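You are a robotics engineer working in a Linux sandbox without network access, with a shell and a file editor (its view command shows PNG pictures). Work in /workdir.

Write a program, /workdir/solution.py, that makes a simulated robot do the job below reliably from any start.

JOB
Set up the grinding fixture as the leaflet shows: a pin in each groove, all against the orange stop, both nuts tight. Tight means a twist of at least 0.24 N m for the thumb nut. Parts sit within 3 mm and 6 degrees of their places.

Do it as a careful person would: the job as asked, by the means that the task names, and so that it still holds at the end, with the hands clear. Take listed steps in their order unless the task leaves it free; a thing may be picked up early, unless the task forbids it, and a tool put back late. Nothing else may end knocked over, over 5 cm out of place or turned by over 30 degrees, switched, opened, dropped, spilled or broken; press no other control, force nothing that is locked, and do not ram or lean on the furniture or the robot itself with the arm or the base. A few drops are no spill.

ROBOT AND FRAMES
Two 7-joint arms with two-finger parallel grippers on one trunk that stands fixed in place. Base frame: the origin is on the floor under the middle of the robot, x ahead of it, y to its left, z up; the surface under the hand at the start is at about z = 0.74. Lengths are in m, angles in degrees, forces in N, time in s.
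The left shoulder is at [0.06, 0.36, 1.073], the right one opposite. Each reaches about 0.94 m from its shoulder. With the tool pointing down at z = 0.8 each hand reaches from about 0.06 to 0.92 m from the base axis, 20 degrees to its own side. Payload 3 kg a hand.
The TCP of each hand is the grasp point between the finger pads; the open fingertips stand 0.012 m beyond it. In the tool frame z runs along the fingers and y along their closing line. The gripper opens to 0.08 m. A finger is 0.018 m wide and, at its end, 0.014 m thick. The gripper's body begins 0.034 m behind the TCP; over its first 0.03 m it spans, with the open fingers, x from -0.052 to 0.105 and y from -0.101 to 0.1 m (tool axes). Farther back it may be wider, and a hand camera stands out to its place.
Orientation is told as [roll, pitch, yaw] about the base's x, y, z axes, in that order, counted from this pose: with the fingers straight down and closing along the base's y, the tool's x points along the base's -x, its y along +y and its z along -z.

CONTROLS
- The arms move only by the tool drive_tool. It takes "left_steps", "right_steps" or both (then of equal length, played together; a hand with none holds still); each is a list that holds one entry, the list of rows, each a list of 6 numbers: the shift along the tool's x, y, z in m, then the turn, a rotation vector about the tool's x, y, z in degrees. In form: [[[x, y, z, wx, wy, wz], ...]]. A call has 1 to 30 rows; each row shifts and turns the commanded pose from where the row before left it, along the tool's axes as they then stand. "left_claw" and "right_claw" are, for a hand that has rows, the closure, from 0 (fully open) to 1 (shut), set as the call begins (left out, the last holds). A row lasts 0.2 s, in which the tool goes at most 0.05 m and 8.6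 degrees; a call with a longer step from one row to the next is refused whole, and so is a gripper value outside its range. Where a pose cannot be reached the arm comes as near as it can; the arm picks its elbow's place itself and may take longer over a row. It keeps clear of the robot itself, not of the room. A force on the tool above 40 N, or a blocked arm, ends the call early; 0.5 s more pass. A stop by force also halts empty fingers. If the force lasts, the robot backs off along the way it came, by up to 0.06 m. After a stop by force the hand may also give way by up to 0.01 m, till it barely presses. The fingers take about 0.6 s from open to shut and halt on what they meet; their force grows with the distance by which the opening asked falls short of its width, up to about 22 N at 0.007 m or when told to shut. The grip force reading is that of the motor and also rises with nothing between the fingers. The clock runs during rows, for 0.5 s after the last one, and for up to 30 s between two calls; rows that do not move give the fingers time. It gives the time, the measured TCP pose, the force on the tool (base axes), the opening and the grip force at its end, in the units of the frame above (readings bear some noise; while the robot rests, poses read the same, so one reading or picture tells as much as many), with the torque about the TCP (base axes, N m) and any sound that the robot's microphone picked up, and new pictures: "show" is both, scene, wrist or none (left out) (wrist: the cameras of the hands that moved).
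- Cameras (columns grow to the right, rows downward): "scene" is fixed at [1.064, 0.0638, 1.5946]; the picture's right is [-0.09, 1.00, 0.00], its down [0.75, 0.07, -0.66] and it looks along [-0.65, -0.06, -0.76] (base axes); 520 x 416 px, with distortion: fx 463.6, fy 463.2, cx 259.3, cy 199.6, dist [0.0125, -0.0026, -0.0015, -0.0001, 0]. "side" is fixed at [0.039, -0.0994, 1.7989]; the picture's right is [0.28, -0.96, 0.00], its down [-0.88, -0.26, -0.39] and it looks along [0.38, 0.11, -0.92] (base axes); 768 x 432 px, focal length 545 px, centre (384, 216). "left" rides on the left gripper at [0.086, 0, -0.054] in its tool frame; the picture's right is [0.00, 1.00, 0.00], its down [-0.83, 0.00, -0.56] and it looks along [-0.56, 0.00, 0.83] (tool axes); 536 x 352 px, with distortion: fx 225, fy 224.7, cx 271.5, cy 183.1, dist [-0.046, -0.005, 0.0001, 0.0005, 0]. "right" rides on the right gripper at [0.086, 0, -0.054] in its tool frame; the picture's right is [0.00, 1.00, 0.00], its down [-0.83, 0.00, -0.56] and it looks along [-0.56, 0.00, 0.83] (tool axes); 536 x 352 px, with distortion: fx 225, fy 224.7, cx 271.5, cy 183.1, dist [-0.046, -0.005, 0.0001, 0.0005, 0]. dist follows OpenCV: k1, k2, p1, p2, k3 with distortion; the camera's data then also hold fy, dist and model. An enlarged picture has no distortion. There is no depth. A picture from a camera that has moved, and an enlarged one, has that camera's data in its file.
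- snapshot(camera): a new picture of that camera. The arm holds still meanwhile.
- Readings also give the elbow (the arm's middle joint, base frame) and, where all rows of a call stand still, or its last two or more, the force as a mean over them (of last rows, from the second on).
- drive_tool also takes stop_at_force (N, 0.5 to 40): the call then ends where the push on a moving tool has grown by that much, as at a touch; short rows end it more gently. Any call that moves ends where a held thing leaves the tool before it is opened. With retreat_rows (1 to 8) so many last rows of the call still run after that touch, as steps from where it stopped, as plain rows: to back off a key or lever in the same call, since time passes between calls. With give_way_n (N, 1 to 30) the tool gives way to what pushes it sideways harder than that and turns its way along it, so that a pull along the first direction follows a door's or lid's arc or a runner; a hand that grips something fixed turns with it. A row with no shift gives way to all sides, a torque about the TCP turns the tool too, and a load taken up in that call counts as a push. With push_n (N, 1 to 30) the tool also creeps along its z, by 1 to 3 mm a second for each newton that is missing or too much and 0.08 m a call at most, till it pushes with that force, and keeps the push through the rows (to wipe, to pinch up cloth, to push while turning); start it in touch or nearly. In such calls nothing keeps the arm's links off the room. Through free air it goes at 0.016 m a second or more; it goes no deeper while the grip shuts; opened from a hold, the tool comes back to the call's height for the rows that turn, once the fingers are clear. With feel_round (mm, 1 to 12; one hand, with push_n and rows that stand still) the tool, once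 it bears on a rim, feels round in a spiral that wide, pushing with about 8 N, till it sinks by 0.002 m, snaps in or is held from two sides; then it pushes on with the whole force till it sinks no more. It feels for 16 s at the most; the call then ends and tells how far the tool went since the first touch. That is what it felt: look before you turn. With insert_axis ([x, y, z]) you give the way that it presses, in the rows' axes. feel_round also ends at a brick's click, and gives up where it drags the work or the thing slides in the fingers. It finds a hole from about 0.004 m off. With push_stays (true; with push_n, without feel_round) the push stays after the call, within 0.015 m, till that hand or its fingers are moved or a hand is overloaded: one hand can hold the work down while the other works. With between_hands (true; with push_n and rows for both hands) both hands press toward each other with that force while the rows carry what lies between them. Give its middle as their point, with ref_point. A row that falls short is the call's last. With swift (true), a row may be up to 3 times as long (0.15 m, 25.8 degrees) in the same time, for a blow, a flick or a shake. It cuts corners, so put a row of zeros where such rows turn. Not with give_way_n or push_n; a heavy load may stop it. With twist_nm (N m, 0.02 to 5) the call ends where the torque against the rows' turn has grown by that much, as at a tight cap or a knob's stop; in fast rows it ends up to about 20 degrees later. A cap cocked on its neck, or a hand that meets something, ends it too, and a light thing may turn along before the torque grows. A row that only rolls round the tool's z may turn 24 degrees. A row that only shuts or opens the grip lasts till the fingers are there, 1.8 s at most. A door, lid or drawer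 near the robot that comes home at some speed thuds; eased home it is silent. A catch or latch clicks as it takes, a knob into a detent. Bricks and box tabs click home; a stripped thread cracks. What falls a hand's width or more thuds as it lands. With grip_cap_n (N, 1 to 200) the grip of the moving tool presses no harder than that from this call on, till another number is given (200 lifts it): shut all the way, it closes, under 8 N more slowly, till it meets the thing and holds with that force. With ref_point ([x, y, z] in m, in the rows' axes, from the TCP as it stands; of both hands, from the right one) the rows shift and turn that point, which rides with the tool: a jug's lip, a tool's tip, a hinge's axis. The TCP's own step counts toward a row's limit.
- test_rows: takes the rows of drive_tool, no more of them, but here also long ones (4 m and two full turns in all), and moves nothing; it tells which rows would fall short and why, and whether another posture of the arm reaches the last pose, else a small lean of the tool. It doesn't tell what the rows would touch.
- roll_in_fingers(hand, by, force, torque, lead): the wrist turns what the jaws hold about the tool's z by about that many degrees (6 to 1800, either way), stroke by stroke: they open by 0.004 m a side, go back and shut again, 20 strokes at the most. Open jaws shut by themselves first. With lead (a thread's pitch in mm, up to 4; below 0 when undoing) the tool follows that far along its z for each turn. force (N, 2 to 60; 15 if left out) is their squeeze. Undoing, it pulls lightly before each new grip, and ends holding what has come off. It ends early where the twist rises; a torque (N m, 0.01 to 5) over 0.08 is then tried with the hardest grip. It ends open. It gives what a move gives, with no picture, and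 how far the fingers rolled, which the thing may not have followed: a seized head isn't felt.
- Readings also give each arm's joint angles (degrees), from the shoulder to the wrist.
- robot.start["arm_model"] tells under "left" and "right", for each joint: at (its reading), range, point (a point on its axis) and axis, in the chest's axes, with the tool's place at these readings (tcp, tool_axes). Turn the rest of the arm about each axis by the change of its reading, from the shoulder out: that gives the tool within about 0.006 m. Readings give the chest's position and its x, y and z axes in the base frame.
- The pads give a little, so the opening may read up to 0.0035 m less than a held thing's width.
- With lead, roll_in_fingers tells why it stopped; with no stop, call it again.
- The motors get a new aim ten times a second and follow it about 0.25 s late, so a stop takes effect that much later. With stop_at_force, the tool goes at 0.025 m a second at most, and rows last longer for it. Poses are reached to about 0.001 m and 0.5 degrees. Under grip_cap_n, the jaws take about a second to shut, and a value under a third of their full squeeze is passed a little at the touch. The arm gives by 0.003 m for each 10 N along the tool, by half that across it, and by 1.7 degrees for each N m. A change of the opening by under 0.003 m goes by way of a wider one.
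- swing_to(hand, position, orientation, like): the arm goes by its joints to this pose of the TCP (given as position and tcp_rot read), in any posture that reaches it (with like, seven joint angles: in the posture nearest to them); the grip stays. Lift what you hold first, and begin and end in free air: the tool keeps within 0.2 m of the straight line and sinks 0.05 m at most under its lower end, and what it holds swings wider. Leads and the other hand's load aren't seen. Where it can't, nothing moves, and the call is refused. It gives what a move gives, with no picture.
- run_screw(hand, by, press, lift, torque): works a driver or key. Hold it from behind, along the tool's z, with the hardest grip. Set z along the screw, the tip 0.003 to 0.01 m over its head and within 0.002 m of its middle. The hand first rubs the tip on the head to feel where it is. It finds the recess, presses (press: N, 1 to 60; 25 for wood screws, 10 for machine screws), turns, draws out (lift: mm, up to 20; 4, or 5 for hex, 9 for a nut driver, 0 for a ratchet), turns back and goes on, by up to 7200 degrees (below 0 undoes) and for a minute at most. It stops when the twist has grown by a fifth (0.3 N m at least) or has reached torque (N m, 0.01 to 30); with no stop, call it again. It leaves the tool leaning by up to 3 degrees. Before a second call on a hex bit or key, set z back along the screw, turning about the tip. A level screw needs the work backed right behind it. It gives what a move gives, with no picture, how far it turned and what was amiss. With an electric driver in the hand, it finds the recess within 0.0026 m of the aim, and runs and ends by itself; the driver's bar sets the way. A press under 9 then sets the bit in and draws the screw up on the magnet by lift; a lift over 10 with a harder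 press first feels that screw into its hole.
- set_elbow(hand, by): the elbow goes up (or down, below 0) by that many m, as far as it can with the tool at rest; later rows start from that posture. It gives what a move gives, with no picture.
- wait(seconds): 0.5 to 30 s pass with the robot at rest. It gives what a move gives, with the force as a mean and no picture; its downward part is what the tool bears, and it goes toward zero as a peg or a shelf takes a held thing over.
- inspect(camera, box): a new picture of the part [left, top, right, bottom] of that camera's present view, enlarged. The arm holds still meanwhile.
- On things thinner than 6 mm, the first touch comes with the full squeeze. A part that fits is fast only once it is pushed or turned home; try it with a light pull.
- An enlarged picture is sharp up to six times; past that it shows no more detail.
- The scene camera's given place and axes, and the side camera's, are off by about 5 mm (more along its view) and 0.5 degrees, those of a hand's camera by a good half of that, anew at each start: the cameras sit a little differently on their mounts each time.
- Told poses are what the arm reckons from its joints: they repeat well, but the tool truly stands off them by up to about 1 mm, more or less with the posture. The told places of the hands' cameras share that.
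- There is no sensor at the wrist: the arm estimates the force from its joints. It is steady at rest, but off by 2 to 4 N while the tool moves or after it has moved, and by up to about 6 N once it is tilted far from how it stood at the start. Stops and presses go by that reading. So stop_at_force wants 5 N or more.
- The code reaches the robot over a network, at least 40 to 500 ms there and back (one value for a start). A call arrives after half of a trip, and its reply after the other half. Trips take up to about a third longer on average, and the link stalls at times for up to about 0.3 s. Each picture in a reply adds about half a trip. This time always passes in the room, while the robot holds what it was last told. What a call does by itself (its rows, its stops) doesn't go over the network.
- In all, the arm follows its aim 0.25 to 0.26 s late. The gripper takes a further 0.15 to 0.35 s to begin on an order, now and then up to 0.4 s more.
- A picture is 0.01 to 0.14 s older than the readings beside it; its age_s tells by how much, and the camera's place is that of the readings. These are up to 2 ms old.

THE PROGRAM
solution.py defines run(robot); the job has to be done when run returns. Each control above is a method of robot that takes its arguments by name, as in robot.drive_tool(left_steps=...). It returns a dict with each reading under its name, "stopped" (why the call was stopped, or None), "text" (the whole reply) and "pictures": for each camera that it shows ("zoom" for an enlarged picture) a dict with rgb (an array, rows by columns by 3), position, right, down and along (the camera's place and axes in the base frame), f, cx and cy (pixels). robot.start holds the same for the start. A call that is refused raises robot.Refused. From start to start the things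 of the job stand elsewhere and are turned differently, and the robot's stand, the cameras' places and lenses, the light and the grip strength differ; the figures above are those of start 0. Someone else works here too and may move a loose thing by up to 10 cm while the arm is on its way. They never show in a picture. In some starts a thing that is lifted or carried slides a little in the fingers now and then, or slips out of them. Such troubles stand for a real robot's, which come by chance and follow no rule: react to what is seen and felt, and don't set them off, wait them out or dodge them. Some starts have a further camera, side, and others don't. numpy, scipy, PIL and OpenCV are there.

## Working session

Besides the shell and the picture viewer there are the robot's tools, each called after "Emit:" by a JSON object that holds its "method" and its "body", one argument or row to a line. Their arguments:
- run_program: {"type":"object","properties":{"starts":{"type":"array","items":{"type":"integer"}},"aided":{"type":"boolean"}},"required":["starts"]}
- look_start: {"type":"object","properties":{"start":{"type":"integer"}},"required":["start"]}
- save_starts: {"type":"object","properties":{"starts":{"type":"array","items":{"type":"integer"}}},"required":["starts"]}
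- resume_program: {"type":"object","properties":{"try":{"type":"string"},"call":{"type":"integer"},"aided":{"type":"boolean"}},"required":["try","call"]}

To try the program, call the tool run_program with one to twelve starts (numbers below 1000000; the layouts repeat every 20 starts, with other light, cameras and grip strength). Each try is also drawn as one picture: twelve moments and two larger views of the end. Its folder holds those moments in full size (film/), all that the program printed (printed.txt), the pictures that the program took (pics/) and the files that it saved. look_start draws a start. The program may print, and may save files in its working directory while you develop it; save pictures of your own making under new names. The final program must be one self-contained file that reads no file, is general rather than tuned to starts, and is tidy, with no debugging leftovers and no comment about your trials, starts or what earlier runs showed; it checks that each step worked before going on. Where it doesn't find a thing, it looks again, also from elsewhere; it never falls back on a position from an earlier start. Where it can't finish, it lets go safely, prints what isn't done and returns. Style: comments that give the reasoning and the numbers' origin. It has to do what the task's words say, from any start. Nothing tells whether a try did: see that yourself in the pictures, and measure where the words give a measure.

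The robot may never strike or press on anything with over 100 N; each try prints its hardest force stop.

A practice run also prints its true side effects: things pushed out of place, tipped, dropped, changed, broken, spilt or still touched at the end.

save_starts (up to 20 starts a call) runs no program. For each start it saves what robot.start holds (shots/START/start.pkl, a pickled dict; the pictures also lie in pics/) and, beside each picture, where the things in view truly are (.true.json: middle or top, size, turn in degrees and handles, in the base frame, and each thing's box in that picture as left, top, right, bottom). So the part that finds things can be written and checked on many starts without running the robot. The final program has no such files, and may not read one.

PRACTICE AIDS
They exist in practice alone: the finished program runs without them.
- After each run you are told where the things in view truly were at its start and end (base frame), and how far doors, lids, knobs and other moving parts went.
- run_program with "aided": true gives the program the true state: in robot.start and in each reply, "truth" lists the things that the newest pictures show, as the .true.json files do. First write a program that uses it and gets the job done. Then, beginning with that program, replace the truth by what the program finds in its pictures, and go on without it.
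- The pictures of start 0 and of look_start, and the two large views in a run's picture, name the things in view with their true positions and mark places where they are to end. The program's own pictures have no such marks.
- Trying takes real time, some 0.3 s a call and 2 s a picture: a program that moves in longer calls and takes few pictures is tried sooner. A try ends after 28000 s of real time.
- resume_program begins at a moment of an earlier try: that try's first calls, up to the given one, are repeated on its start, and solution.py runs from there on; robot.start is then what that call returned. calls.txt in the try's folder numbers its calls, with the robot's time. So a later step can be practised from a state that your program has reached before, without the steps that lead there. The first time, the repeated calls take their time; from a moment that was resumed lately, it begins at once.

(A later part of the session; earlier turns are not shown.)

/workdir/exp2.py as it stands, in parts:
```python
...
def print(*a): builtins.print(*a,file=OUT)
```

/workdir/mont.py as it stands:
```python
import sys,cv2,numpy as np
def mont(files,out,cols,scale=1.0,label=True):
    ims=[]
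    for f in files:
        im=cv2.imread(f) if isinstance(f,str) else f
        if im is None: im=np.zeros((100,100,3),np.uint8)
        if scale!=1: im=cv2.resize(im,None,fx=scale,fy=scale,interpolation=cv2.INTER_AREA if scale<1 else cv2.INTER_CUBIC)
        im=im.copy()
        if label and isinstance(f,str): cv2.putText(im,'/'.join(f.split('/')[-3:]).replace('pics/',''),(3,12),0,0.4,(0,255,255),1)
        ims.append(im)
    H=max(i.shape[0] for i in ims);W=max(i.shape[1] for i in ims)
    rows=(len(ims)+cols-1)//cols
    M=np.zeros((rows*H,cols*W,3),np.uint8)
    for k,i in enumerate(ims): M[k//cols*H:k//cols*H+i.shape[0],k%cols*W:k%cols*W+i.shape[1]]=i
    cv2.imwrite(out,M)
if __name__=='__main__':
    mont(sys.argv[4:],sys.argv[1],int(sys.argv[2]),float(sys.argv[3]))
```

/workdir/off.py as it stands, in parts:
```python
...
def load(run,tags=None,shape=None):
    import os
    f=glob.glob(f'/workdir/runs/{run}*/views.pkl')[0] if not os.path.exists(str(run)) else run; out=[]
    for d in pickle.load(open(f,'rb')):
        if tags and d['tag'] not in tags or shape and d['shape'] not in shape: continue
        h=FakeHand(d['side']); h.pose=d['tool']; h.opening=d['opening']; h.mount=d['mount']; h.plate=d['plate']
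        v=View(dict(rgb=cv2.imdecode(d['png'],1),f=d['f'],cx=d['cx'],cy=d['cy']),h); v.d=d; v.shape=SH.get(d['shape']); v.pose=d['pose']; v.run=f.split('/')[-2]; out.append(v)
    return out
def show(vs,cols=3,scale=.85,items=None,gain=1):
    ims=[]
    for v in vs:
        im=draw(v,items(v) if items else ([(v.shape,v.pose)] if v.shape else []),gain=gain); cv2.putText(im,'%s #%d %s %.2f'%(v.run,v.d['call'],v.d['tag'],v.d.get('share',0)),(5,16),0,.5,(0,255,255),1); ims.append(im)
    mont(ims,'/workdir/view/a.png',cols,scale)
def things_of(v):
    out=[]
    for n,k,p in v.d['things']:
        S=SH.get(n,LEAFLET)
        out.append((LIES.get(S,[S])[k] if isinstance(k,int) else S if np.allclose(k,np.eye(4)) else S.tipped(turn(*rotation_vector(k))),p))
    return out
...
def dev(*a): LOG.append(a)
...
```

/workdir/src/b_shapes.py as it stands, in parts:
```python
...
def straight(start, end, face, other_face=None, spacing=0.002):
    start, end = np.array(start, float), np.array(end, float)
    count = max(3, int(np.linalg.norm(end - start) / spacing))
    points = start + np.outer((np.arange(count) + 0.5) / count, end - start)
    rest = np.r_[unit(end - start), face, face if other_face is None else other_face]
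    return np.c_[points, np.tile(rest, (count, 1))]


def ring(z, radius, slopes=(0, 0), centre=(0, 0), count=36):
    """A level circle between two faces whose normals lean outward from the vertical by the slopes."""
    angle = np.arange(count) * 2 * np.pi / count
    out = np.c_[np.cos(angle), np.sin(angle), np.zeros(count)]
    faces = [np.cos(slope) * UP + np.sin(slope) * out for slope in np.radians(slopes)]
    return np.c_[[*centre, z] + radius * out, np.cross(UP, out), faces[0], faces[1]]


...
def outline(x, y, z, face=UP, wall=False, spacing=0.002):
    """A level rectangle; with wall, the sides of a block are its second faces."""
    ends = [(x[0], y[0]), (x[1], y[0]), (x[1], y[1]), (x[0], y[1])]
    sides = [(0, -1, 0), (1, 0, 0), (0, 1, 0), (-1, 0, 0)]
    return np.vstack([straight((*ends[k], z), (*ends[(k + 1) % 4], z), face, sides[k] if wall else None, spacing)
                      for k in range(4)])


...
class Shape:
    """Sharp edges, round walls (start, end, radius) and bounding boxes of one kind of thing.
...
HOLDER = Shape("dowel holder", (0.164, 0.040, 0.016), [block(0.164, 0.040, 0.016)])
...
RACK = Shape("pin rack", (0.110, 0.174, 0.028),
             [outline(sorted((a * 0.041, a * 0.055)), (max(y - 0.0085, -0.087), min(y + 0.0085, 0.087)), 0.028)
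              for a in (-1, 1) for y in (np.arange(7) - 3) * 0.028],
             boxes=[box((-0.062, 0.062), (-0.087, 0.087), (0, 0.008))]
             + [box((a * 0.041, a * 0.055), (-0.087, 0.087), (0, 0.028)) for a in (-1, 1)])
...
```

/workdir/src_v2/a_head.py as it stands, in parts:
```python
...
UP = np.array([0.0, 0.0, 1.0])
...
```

```bash
cd /workdir && grep -nE "SEEK|TROUBLE|PLAN|PUT|FORCED|NUDGE|LOOK|CLUTTER" runs/023_start10/dev.txt | sed -E "s/  +/ /g; s/'//g" | cut -c1-170 | sed -n '1,1p;8,64p'
```

```text
66:CLUTTER [ 0.33 -0.58] [1.01 0.63] [([93, 45], [17, 16, 12]), ([94, -44], [6, 12, 12]), ([96, -37], [3, 10, 12])]
97:PLAN dowel right 3.059 [ 0. 0. 30.89] lean 30.000 at [602.94 -10.98 756.5 ]
100:LOOK1 dowel 0.933 [ 0.24 -0.16 0.08][-0. 0. 0.]
102:LOOK2 dowel 0.892 [-0.02 0.06 -0.03][-0. 0. -0.]
115:PLAN dowel left 3.065 [ 0. 0. 30.89] lean 30.000 at [688. 299. 740.]
118:LOOK1 dowel 0.958 [0.87 1.32 0.01][-0. 0. 0.]
120:LOOK2 dowel 0.942 [-0.01 -0.08 0.04][-0. 0. 0.]
133:PLAN dowel left 3.078 [ 0. 0. 30.89] lean 30.000 at [520.5 399.5 740. ]
136:LOOK1 dowel 0.966 [0.89 0.07 0.02][-0. 0. -0.]
138:LOOK2 dowel 0.925 [0.03 0.02 0.07][-0. 0. -0.]
152:PLAN dowel left 3.105 [ 0. 0. 30.89] lean 30.000 at [398. 380. 740.]
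155:LOOK1 dowel 0.949 [0.01 0.82 0.02][-0. 0. 0.]
157:LOOK2 dowel 0.967 [ 0.04 -0.03 0.07][-0. 0. 0.]
165:FORCED dowel 15 34 [408.86 220.31 778.39]
166:TROUBLE the dowel slipped out of the fingers
179:SEEK dowel [408.86 220.31 760. ] 0.115 (0.39, 0, [442. 205. 756.]) (0.39, 0, [442. 245. 756.]) (0.36, 1, [521. 191. 767.])
185:SEEK dowel [440.39 206.32 771.73] 0.020 (0.4, 1, [430. 206. 752.]) (0.4, 1, [447. 195. 752.]) (0.39, 1, [449. 197. 751.])
186:TROUBLE no hand can get at the dowel
201:SEEK dowel [429.71 205.82 760. ] 0.115 (0.36, 1, [518. 190. 771.]) (0.35, 1, [510. 190. 770.]) (0.34, 1, [512. 245. 770.])
207:SEEK dowel [518.42 190.73 775.78] 0.020 (0.49, 1, [522. 193. 765.]) (0.43, 1, [536. 187. 766.]) (0.4, 1, [526. 192. 766.])
208:PLAN pin left 4.735 [24. 0. 13.] lean -0.000 at [571.95 201.04 763.8 ]
210:LOOK1 pin 0.532 [-1.16 0.5 -0.15][ 0. -0. 0.04]
212:LOOK2 pin 0.360 [-0.18 -0.07 -0.11][0. 0. 0.03]
215:PUT pin 0.729 15 [380. 125. 740.] 90.000
220:PLAN pin left 3.393 [24. 0. 13.] lean -0.000 at [570.64 173.07 763.8 ]
223:LOOK1 pin 0.726 [-1.18 0.86 0.06][ 0. 0. -0.06]
225:LOOK2 pin 0.822 [-0.02 -0.1 0.21][0. 0. 0.1]
228:PUT pin 0.954 18 [705. 300. 740.] 90.000
233:PLAN pin left 1.492 [ 0. 0. 13.] lean -0.000 at [573.27 229.01 763.8 ]
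236:LOOK1 pin 0.817 [-1.48 -0.48 -0.33][-0. 0. 0.12]
238:LOOK2 pin 0.711 [0.02 0.11 0.23][-0. -0. 0.07]
241:PUT pin 0.358 6 [580. 375. 740.] 0.000
246:TROUBLE no hand can get at the dowel
261:SEEK dowel [522.36 192.56 760. ] 0.115 (0.4, 0, [442. 205. 758.]) (0.33, 1, [526. 270. 766.]) (0.33, 0, [450. 239. 754.])
266:SEEK dowel [440.34 204.07 773.95] 0.020 (0.4, 1, [430. 203. 753.]) (0.39, 1, [429. 205. 753.]) (0.4, 1, [449. 197. 750.])
267:PLAN dowel left 7.517 [-11.2 0. 15.35] lean -20.000 at [429.62 203.31 752.53]
270:LOOK1 dowel 0.205 [ 7.16 -7.1 -0.01][ 0. 0. -3.31]
271:TROUBLE the dowel is not where it was
283:SEEK dowel [429.62 203.31 760. ] 0.115 (0.34, 1, [430. 201. 751.]) (0.34, 1, [448. 195. 754.]) (0.33, 0, [442. 205. 754.])
288:SEEK dowel [431.02 201.14 756.26] 0.020 (0.39, 0, [441. 205. 755.]) (0.38, 1, [449. 197. 751.]) (0.37, 1, [446. 194. 752.])
289:PLAN dowel left 3.108 [ 0. 0. 30.89] lean 30.000 at [441.2 204.86 755.25]
291:LOOK1 dowel 0.291 [-6.97 1.04 -0. ][-0. 0. -0.]
292:TROUBLE the dowel is not where it was
305:SEEK dowel [441.2 204.86 760. ] 0.115 (0.38, 1, [429. 206. 751.]) (0.36, 1, [523. 246. 768.]) (0.36, 1, [449. 197. 752.])
310:SEEK dowel [430.33 205.58 756.1 ] 0.020 (0.38, 0, [441. 205. 755.]) (0.37, 1, [449. 197. 753.]) (0.37, 1, [430. 205. 752.])
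311:PLAN dowel left 3.108 [ 0. 0. 30.89] lean 30.000 at [441.35 205.06 755.41]
313:LOOK1 dowel 0.282 [-6.58 0.93 0.01][-0. 0. -0.]
314:TROUBLE the dowel is not where it was
327:SEEK dowel [441.35 205.06 760. ] 0.115 (0.41, 0, [441. 205. 754.]) (0.39, 0, [442. 246. 751.]) (0.34, 1, [525. 246. 766.])
333:SEEK dowel [441.73 205.53 770.01] 0.020 (0.41, 1, [449. 197. 751.]) (0.4, 1, [431. 200. 752.]) (0.37, 1, [429. 205. 754.])
334:PLAN collar left 0.000 [ 0. 0. 16.] lean -0.000 at [425.5 148. 740. ]
336:LOOK1 collar 0.829 [0.06 0.86 0.04][ 0. -0. -0.]
338:LOOK2 collar 0.665 [0.14 0.01 0.16][ 0. 0. -0.]
341:PUT collar 0.002 1 [455. 125. 740.] -75.000
346:FORCED collar 7 15 [440.19 136.08 762.4 ]
347:TROUBLE the collar slipped out of the fingers
357:TROUBLE no hand can get at the dowel
370:SEEK dowel [448.68 196.91 760. ] 0.115 (0.52, 0, [441. 135. 740.]) (0.43, 0, [435. 138. 736.]) (0.42, 0, [442. 205. 749.])
```

```bash
cd /workdir && grep -nE "SEEK|TROUBLE|PLAN|FORCED" runs/023_start10/dev.txt | sed -E "s/  +/ /g; s/'//g" | cut -c1-150 | sed -n '1,7p'; cat > t23.py <<'E'
from off import *
V=load('023_start10',['seek'])
print([v.d['call'] for v in V][:18])
show(V[:9],cols=3,scale=.8,items=seek_items)
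E
python3 t23.py
```

```text
67:PLAN dowel left 3.260 [ 0. 0. 30.89] lean 30.000 at [470. 154.5 740. ]
76:TROUBLE the dowel slipped out of the fingers
90:SEEK dowel [611.75 -23.91 760. ] 0.115 (0.65, 0, [603. -11. 756.]) (0.34, 0, [594. -15. 756.]) (0.33, 0, [583. 89. 753.])
96:SEEK dowel [603.28 -11.14 772.22] 0.020 (0.68, 0, [603. -11. 756.]) (0.39, 1, [603. -22. 758.]) (0.39, 1, [592. -11. 759.])
97:PLAN dowel right 3.059 [ 0. 0. 30.89] lean 30.000 at [602.94 -10.98 756.5 ]
115:PLAN dowel left 3.065 [ 0. 0. 30.89] lean 30.000 at [688. 299. 740.]
133:PLAN dowel left 3.078 [ 0. 0. 30.89] lean 30.000 at [520.5 399.5 740. ]
[73, 73, 73, 81, 81, 81, 153, 153, 153, 161, 161, 161, 177, 177, 177, 185, 185, 185]
```

View /workdir/view/a.png

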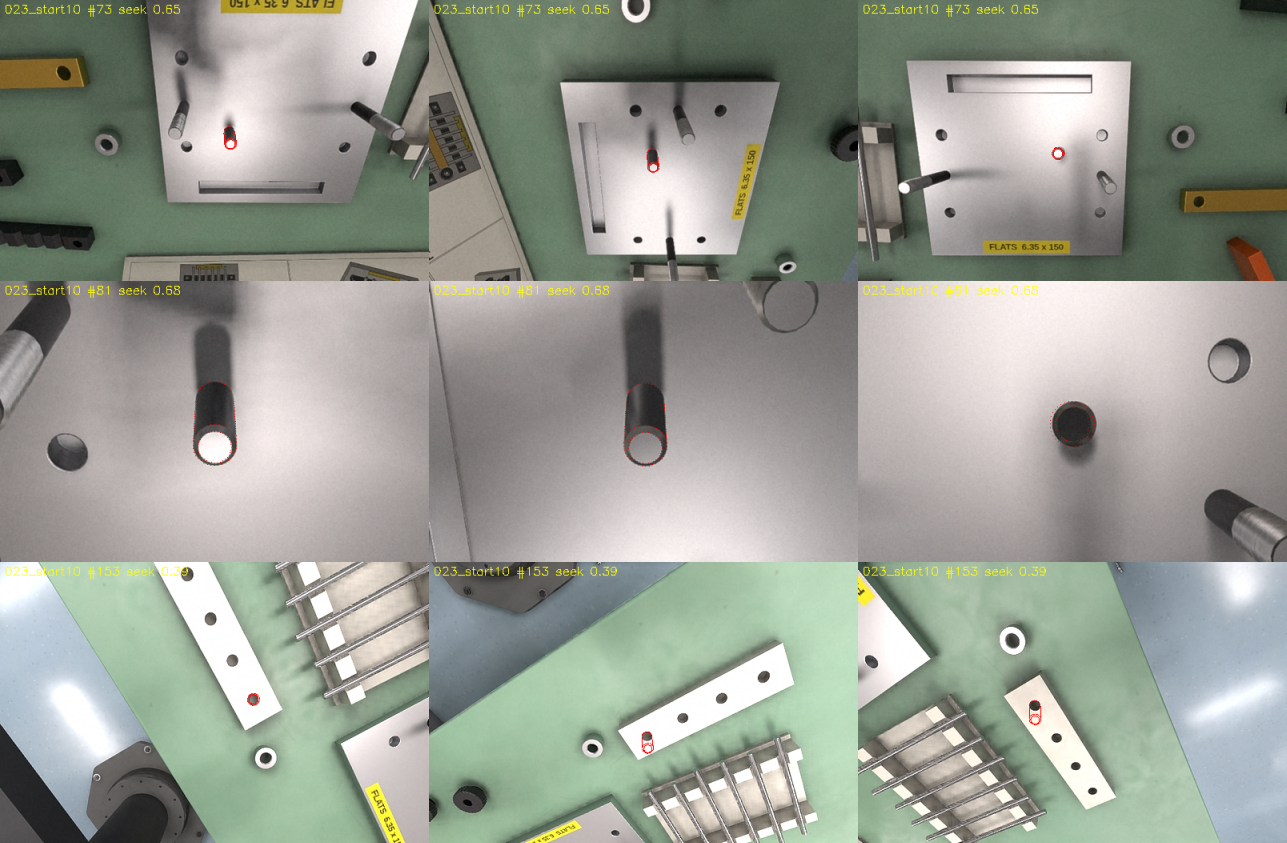

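```bash
cd /workdir && grep -nE "SEEK|TROUBLE|PLAN|PUT|FORCED|NUDGE|LOOK" runs/023_start7/dev.txt | sed -E "s/  +/ /g; s/'//g" | cut -c1-130 | grep -A22 "PLAN stop" | head -24; n=$(grep -n "out of reach" runs/023_start7/dev.txt | head -1 | cut -d: -f1); sed -n "$((n-7)),$((n+4))p" runs/023_start7/dev.txt | sed -E "s/  +/ /g" | cut -c1-260
```

```text
325:PLAN stop right 12.978 [12. 0. 43.89] lean 30.000 at [ 580.98 -349.99 740. ]
328:LOOK1 stop 0.707 [ 0.13 -1.72 0.02][-0. 0. -0.12]
330:LOOK2 stop 0.736 [ 0.07 0.11 -0.04][-0. 0. -0.08]
338:FORCED stop 36 41 [808.2 -57.94 790.97]
339:TROUBLE the stop slipped out of the fingers
358:SEEK stop [808.2 -57.94 760. ] 0.115 (0.72, 0, [812. -59. 754.]) (0.65, 0, [813. -54. 759.]) (0.61, 0, [805. -68. 754.])
362:SEEK stop [810.49 -58.01 775.1 ] 0.040 (0.77, 0, [805. -57. 755.]) (0.68, 0, [808. -51. 761.]) (0.65, 0, [809. -44. 760.])
363:PLAN stop right 22.678 [-36. 0. 49.] lean -38.000 at [805.45 -57.29 755.31]
366:LOOK1 stop 0.686 [ 0.4 -0.21 0.93][-0. -0. -0.01]
368:LOOK2 stop 0.750 [-0.1 -0.07 0.14][-0. -0. -0.01]
371:PUT stop 6.472 90 [605. -50. 740.] -90.000
377:PLAN stop right 12.924 [12. 0. 43.89] lean 30.000 at [604.95 -50.67 740. ]
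379:LOOK1 stop 0.907 [-0.33 0.28 -0.1 ][-0. 0. -0.61]
381:LOOK2 stop 0.800 [ 0.06 0.12 -0.05][0. 0. 0.01]
385:TROUBLE the stop slipped out of the fingers
402:SEEK stop [668.86 -34.5 760. ] 0.115 (0.69, 1, [632. -61. 760.]) (0.66, 1, [632. -60. 761.]) (0.6, 1, [632. -60. 761.])
407:SEEK stop [629.85 -61. 767.13] 0.040 (0.72, 1, [632. -61. 761.]) (0.68, 1, [633. -61. 760.]) (0.52, 1, [639. -63. 764.])
408:PLAN stop left 0.191 [ 0. 0. 15.5] lean -0.000 at [632.34 -61.5 761.12]
412:LOOK1 stop 0.929 [0.12 0.18 0.58][-0. -0. -0.02]
414:LOOK2 stop 0.781 [0.06 0.02 0.35][-0. -0. 0.03]
417:PUT stop 4.573 88 [580. 350. 740.] 180.000
423:PLAN stop left 0.415 [ 0. 0. 19.38] lean 10.000 at [580.74 349.28 740. ]
426:LOOK1 stop 0.820 [ 0.2 0.04 -0.09][ 0. -0. 0.08]
428:LOOK2 stop 0.824 [0.13 0.17 0.22][ 0. -0. -0.]
 #382 t1060 l [580.4 347.7 759.9] [0.2, -10.0, -0.2] F [0.4, -0.7, -0.4] w 0.049 J [-9, 31, 6, 135, -29, 5, 24] E [29, 39, 130] {'stop_at_force': 10} 
 #383 t1061 l [580.4 347.8 759.9] [0.2, -10.0, -0.1] F [0.6, -1.0, 0.1] w 0.042 J [-9, 31, 6, 135, -29, 5, 24] E [29, 39, 130] {'left_claw': 1.0} 
PUT stop 1.541 1 [630. 350. 740.] 0.000
 #384 t1070 l [606.6 347.7 830.2] [0.4, 53.1, -126.1] F [-1.7, -0.5, -0.6] w 0.042 J [-8, 26, 19, 130, -99, 53, -33] E [27, 36, 132] {'stop_at_force': 15} 
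 #385 t1074 l [617.3 347.7 826.8] [-1.0, 80.1, 178.9] F [-1.5, -1.3, -3.2] w 0.042 J [70, 56, -55, 140, -162, 62, 41] E [22, 11, 121] {'stop_at_force': 15} 
 #386 t1078 l [617.1 348. 804. ] [-0.7, 80.2, 179.2] F [-2.4, 0.0, 2.0] w 0.042 J [69, 59, -52, 138, -160, 63, 41] E [23, 11, 119] {'stop_at_force': 6} 
 #387 t1080 l [617.1 347.9 804. ] [-0.7, 80.2, 179.2] F [-2.4, -1.5, 0.8] w 0.049 J [69, 59, -52, 138, -160, 63, 41] E [23, 11, 119] {'left_claw': 0.38749999999999996} 
 TEXT left hand out of reach, approached as far as the arm can: row 2 (row 2: joint 5 at its end (1 is at the shoulder); short by 0.009 m and 1.0 degrees)
 #388 t1082 l [618.1 347.5 882.1] [-0.8, 80.4, 178.9] F [-2.1, -2.5, -0.7] w 0.049 J [96, 96, -68, 140, -164, 46, 86] E [10, 4, 101] {} 
PLAN stop left 1.078 [ 8. 0. 65.56] lean 70.000 at [630.01 349.94 740. ]
 #389 t1083 l [618.3 348. 881.3] [-1.2, 80.5, 178.5] F [-2.5, -0.9, -1.4] w 0.049 J [92, 85, -68, 141, -164, 49, 75] E [12, 4, 107] ELBOW 
 TEXT left hand out of reach, approached as far as the arm can: row 14 (row 14: joint 5, 6 at its end (1 is at the shoulder); short by 0.003 m and 3.0 degrees)
```

```bash
cd /workdir && grep -nE "SEEK|TROUBLE|PLAN|PUT|FORCED|HELD|SEAT|LOOK2" runs/023_start3/dev.txt | sed -E "s/  +/ /g; s/'//g" | cut -c1-120 | grep -A70 "PLAN pin" | head -64
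```

```text
206:PLAN pin left 1.197 [-69. 0. 7.] lean -0.000 at [591.08 290.56 764.12]
210:LOOK2 pin 0.764 [-0.05 -0.01 0.31][-0. 0. -0.04]
215:HELD pin 0.538 0.702 [-0.08 -0.15 -2.94][-0. 2.8 -0.11]
220:SEAT pin [ 0.22 0.6 -0.65][0.4 0. 0.07]
230:PLAN pin left 1.638 [-69. 0. 7.] lean -0.000 at [576.17 151.06 764.12]
234:LOOK2 pin 0.763 [-0.01 -0.08 -0.07][ 0. -0. -0.]
239:HELD pin 0.830 0.745 [ 0.01 0.14 -0.04][-0. -0.06 0.1 ]
244:SEAT pin [-0.23 0.39 0.25][-0.2 -0.16 0.26]
254:PLAN pin left 1.823 [-69. 0. 7.] lean -0.000 at [586.92 234.26 764.12]
260:LOOK2 pin 0.695 [ 0.18 0.16 -0.05][0. 0. 0.12]
264:HELD pin 0.800 0.873 [-0.53 -0.51 -8.05][-0.01 6.42 -0.4 ]
265:PUT pin 1.248 6 [ 455. -150. 740.] -45.000
270:TROUBLE the pin did not go in as it was held
295:PLAN pin left 1.726 [-69. 0. 12.5] lean -0.000 at [ 455.79 -150.31 740. ]
299:LOOK2 pin 0.634 [-0.17 0.11 0.04][-0. 0. 0.03]
303:HELD pin 0.476 0.711 [-1.14 -0.42 -7.67][-0.01 6.77 -0.34]
304:PUT pin 1.248 6 [ 455. -150. 740.] -45.000
309:TROUBLE the pin did not go in as it was held
335:PLAN pin left 1.726 [-69. 0. 12.5] lean -0.000 at [ 455.41 -150.29 740. ]
339:LOOK2 pin 0.042 [0. 0.01 0.03][-0. 0. -0.01]
340:TROUBLE the pin is not where it was
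363:SEEK pin [ 455.7 -151.5 760. ] 0.115 (0.45, 0, [ 379. -113. 737.]) (0.42, 0, [498. -56. 752.]) (0.35, 0, [ 386. -120
368:SEEK pin [ 379.18 -112.75 740.62] 0.040 (0.45, 0, [ 379. -112. 739.]) (0.44, 0, [ 382. -117. 738.]) (0.41, 0, [ 381.
376:PLAN pin right 1.723 [-69. 0. 12.5] lean -0.000 at [ 379.19 -111.8 740. ]
381:LOOK2 pin 0.754 [-0. 0.34 0.02][-0. -0. 0.55]
385:HELD pin 0.891 0.891 [-0.06 -0.19 0.07][ 0. 0.43 -0.16]
390:SEAT pin [-0.12 -0.43 -0.16][-0.3 0.13 0.17]
400:PLAN pin left 0.354 [-69. 0. 7.] lean -0.000 at [593.68 261.96 764.49]
405:LOOK2 pin 0.915 [ 0. -0.09 -0.15][ 0. -0. -0.09]
412:FORCED pin 14 45 [615.22 151.78 807.55]
413:TROUBLE the pin slipped out of the fingers
437:SEEK pin [615.32 151.88 760. ] 0.115 (0.37, 0, [618. 231. 757.]) (0.34, 0, [636. 139. 761.]) (0.33, 0, [620. 229. 76
442:SEEK pin [618.36 232.24 760.52] 0.040 (0.38, 0, [624. 231. 760.]) (0.37, 0, [621. 232. 760.]) (0.37, 0, [624. 231. 7
449:PLAN pin left 7.269 [48. 0. 13.] lean -0.000 at [623.7 228.45 760.58]
454:LOOK2 pin 0.315 [0.61 0.13 0.08][-0. -0. -0.15]
458:TROUBLE the fingers missed the pin
484:SEEK pin [622.78 226.55 760. ] 0.115 (0.46, 0, [619. 231. 758.]) (0.43, 0, [639. 138. 762.]) (0.41, 0, [617. 232. 76
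489:SEEK pin [619.41 232.22 760.65] 0.040 (0.41, 0, [622. 230. 758.]) (0.39, 0, [619. 231. 757.]) (0.38, 0, [623. 231. 7
496:PLAN pin left 10.080 [-72. 0. 14.38] lean -10.000 at [622.25 229.86 758.19]
501:LOOK2 pin 0.515 [ 0.07 0. -0.1 ][ 0. -0. -0.11]
505:TROUBLE the fingers missed the pin
531:SEEK pin [623.35 230.43 760. ] 0.115 (0.45, 0, [619. 229. 760.]) (0.41, 0, [617. 231. 760.]) (0.4, 0, [642. 139. 764
536:SEEK pin [619.37 230.09 763.36] 0.040 (0.45, 0, [619. 230. 757.]) (0.38, 0, [616. 232. 757.]) (0.38, 0, [622. 231. 7
543:PLAN pin left 11.080 [-72. 0. 15.35] lean -20.000 at [619.42 230.55 757.35]
548:LOOK2 pin 0.372 [-0.05 -0.16 0.12][0. 0. 0.23]
552:TROUBLE the fingers missed the pin
578:SEEK pin [621.97 229.22 760. ] 0.115 (0.44, 0, [618. 229. 762.]) (0.41, 0, [621. 231. 760.]) (0.38, 0, [647. 138. 76
583:SEEK pin [618.45 229.51 765.13] 0.040 (0.39, 0, [621. 230. 763.]) (0.39, 0, [623. 230. 768.]) (0.37, 0, [621. 231. 7
590:PLAN pin left 8.570 [48. 0. 13.] lean -0.000 at [620.58 229.1 763.08]
595:LOOK2 pin 0.347 [-0.04 0.06 0. ][-0. 0. -0.]
599:TROUBLE the fingers missed the pin
626:SEEK pin [621.98 230.31 760. ] 0.115 (0.46, 0, [619. 229. 759.]) (0.43, 0, [645. 139. 763.]) (0.43, 0, [615. 230. 75
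631:SEEK pin [618.83 229.11 762.06] 0.040 (0.39, 0, [622. 231. 758.]) (0.38, 0, [621. 229. 761.]) (0.37, 0, [624. 231. 7
638:PLAN pin left 9.966 [60. 0. 14.38] lean 10.000 at [620.9 228.38 758.55]
643:LOOK2 pin 0.333 [-0.03 0.34 -0.01][-0. 0. -0.52]
647:TROUBLE the fingers missed the pin
673:SEEK pin [623.84 229.05 760. ] 0.115 (0.44, 0, [618. 229. 761.]) (0.4, 0, [647. 137. 756.]) (0.38, 0, [624. 231. 759
678:SEEK pin [617.92 229.78 764.39] 0.040 (0.4, 0, [621. 228. 758.]) (0.39, 0, [620. 230. 762.]) (0.37, 0, [623. 230. 76
685:PLAN pin left 12.266 [-72. 0. 14.38] lean -10.000 at [620.9 226.94 758.48]
690:LOOK2 pin 0.486 [ 0.04 0.02 -0.08][-0. -0. 0.06]
694:TROUBLE the fingers missed the pin
720:SEEK pin [622.78 227.09 760. ] 0.115 (0.46, 0, [649. 144. 760.]) (0.4, 0, [648. 143. 755.]) (0.39, 0, [619. 231. 755
725:SEEK pin [649.95 144.16 762.93] 0.040 (0.48, 0, [649. 144. 760.]) (0.37, 0, [650. 146. 760.]) (0.38, 0, [630. 147. 7
732:PLAN pin left 3.158 [24. 0. 13.] lean -0.000 at [652.72 143.76 759.45]
```

```bash
cd /workdir && cat > t23.py <<'E'
from off import *
V=load('023_start3',['seek'])
c=sorted(set(v.d['call'] for v in V)); print(c)
W=[v for v in V if v.d['call'] in (c[2],c[3],c[-5])]
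show(W,cols=3,scale=.8,items=seek_items)
E
python3 t23.py; python3 - <<'E'
import glob,re
for f in sorted(glob.glob('/workdir/runs/02[23]*/dev.txt')):
    L=open(f).read().split('\n'); o=[]
    for i,l in enumerate(L):
        m=re.match(r'SEEK (\w+).*?\] 0\.0[24]0 \(([\d.]+), (\d)',l)
        if m:
            nx=[x for x in L[i+1:] if re.match('TROUBLE|HELD|PUT|CHECK|SEEK|PUSH|NUDGE',x)]
            o.append('%s%s:%s%s'%(m[1][:3],m[3],m[2],'' if nx and not nx[0].startswith(('TROUBLE','SEEK')) else '?'))
    print(f.split('/')[-2][2:],*o[:16])
E
```

```text
[275, 282, 336, 343, 374, 381, 412, 419, 450, 457, 489, 496, 527, 534, 565, 572, 775, 784, 910, 917]
2_start1
2_start11 pin0:0.52 pin0:0.54 bra0:0.79 pin0:0.55 pin0:0.55
2_start13 vee0:0.75 sto0:0.58
2_start14 vee0:0.69
2_start2 sto1:0.67 sto0:0.67?
2_start4
2_start6
2_start8 sto0:0.52 bra0:0.79 col0:0.75 pin0:0.41? pin0:0.4? pin0:0.41? pin0:0.4? pin0:0.39? pin0:0.41? pin0:0.41? pin0:0.39? pin0:0.49? pin0:0.39? pin0:0.39? pin0:0.39?
3_start0 dow0:0.64 bra0:0.78 col0:0.77 thu0:0.65
3_start10 dow0:0.68 dow1:0.4? dow1:0.49 dow1:0.4? dow0:0.39? dow0:0.38? dow1:0.41 dow1:0.38? dow1:0.39?
3_start12 vee0:0.61 pin0:0.39 pin0:0.53 col0:0.69
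3_start16 vee0:0.57 pin0:0.52 thu0:0.7
3_start17 bra0:0.71 col0:0.74 thu0:0.66
3_start3 pin0:0.45 pin0:0.38? pin0:0.41? pin0:0.45? pin0:0.39? pin0:0.39? pin0:0.4? pin0:0.48 col1:0.5 thu0:0.71
3_start7 dow1:0.51 vee1:0.66 vee0:0.61 sto0:0.77 sto1:0.72
3_start9 dow1:0.55 vee1:0.61 col0:0.75
```

View /workdir/view/a.png

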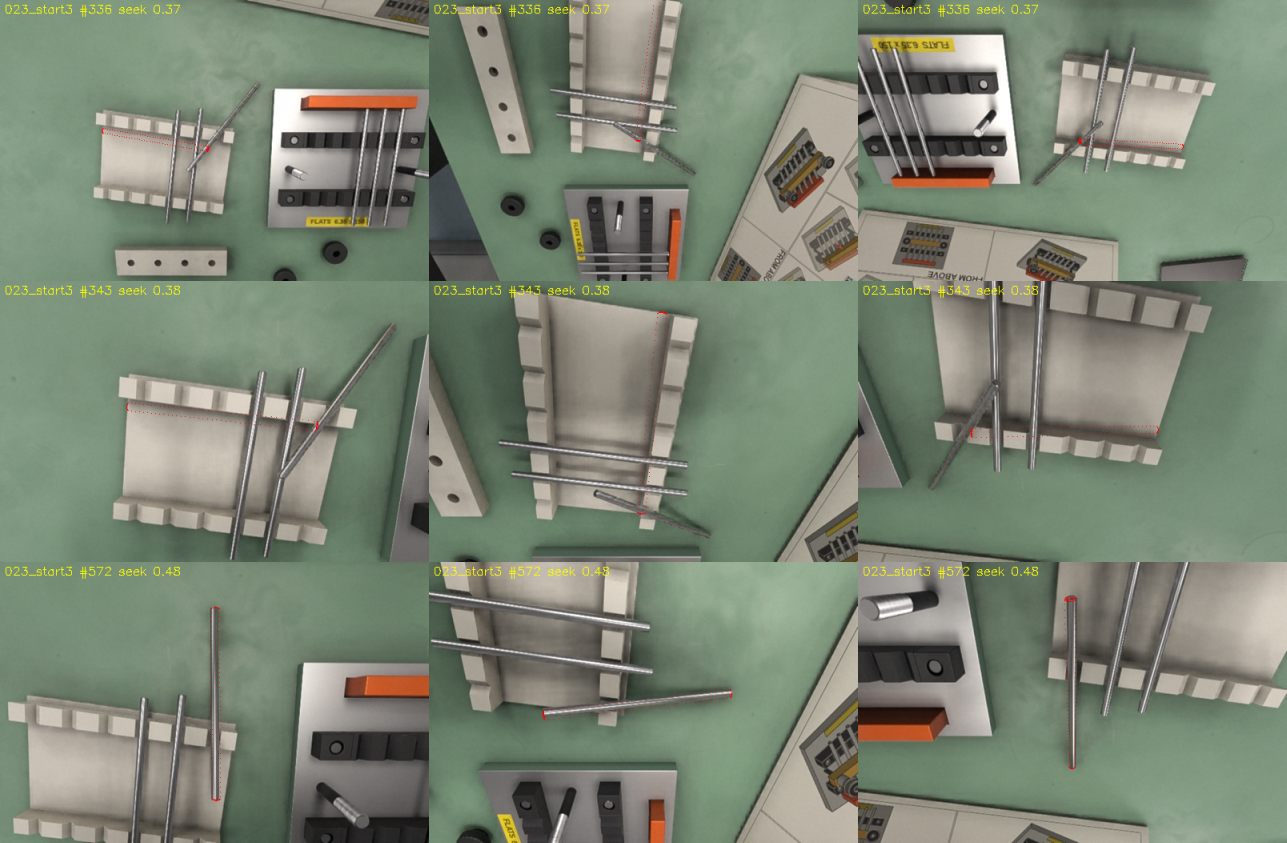

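```bash
cd /workdir && cat > t24.py <<'E'
from off import *
V=load('023_start3',['seek']); c=sorted(set(v.d['call'] for v in V)); W=[v for v in V if v.d['call']==c[3]]
U=load('023_start10',['seek']); c=sorted(set(v.d['call'] for v in U)); W+=[v for v in U if v.d['call']==c[3]]
R2=Shape("pin rack",RACK.size,[RACK.edges]+[straight((a*x,-.087,z),(a*x,.087,z),(s*a,0,0)) for a in(-1,1) for x,z,s in((.041,.008,-1),(.055,.008,1))]+[outline((-.062,.062),(-.087,.087),.008,UP,True)])
H2=Shape("h",HOLDER.size,[HOLDER.edges]+[ring(.016,.0055,centre=(x,0)) for x in(-.06,-.02,.02,.06)])
def it(v):
    T=things_of(v); return [(R2,p) for s,p in T if s is RACK]+[(H2,p) for s,p in T if s is HOLDER]
show(W[:2]+W[3:5],cols=2,scale=1.1,items=it)
E
python3 t24.py
```

```text
(no output)
```

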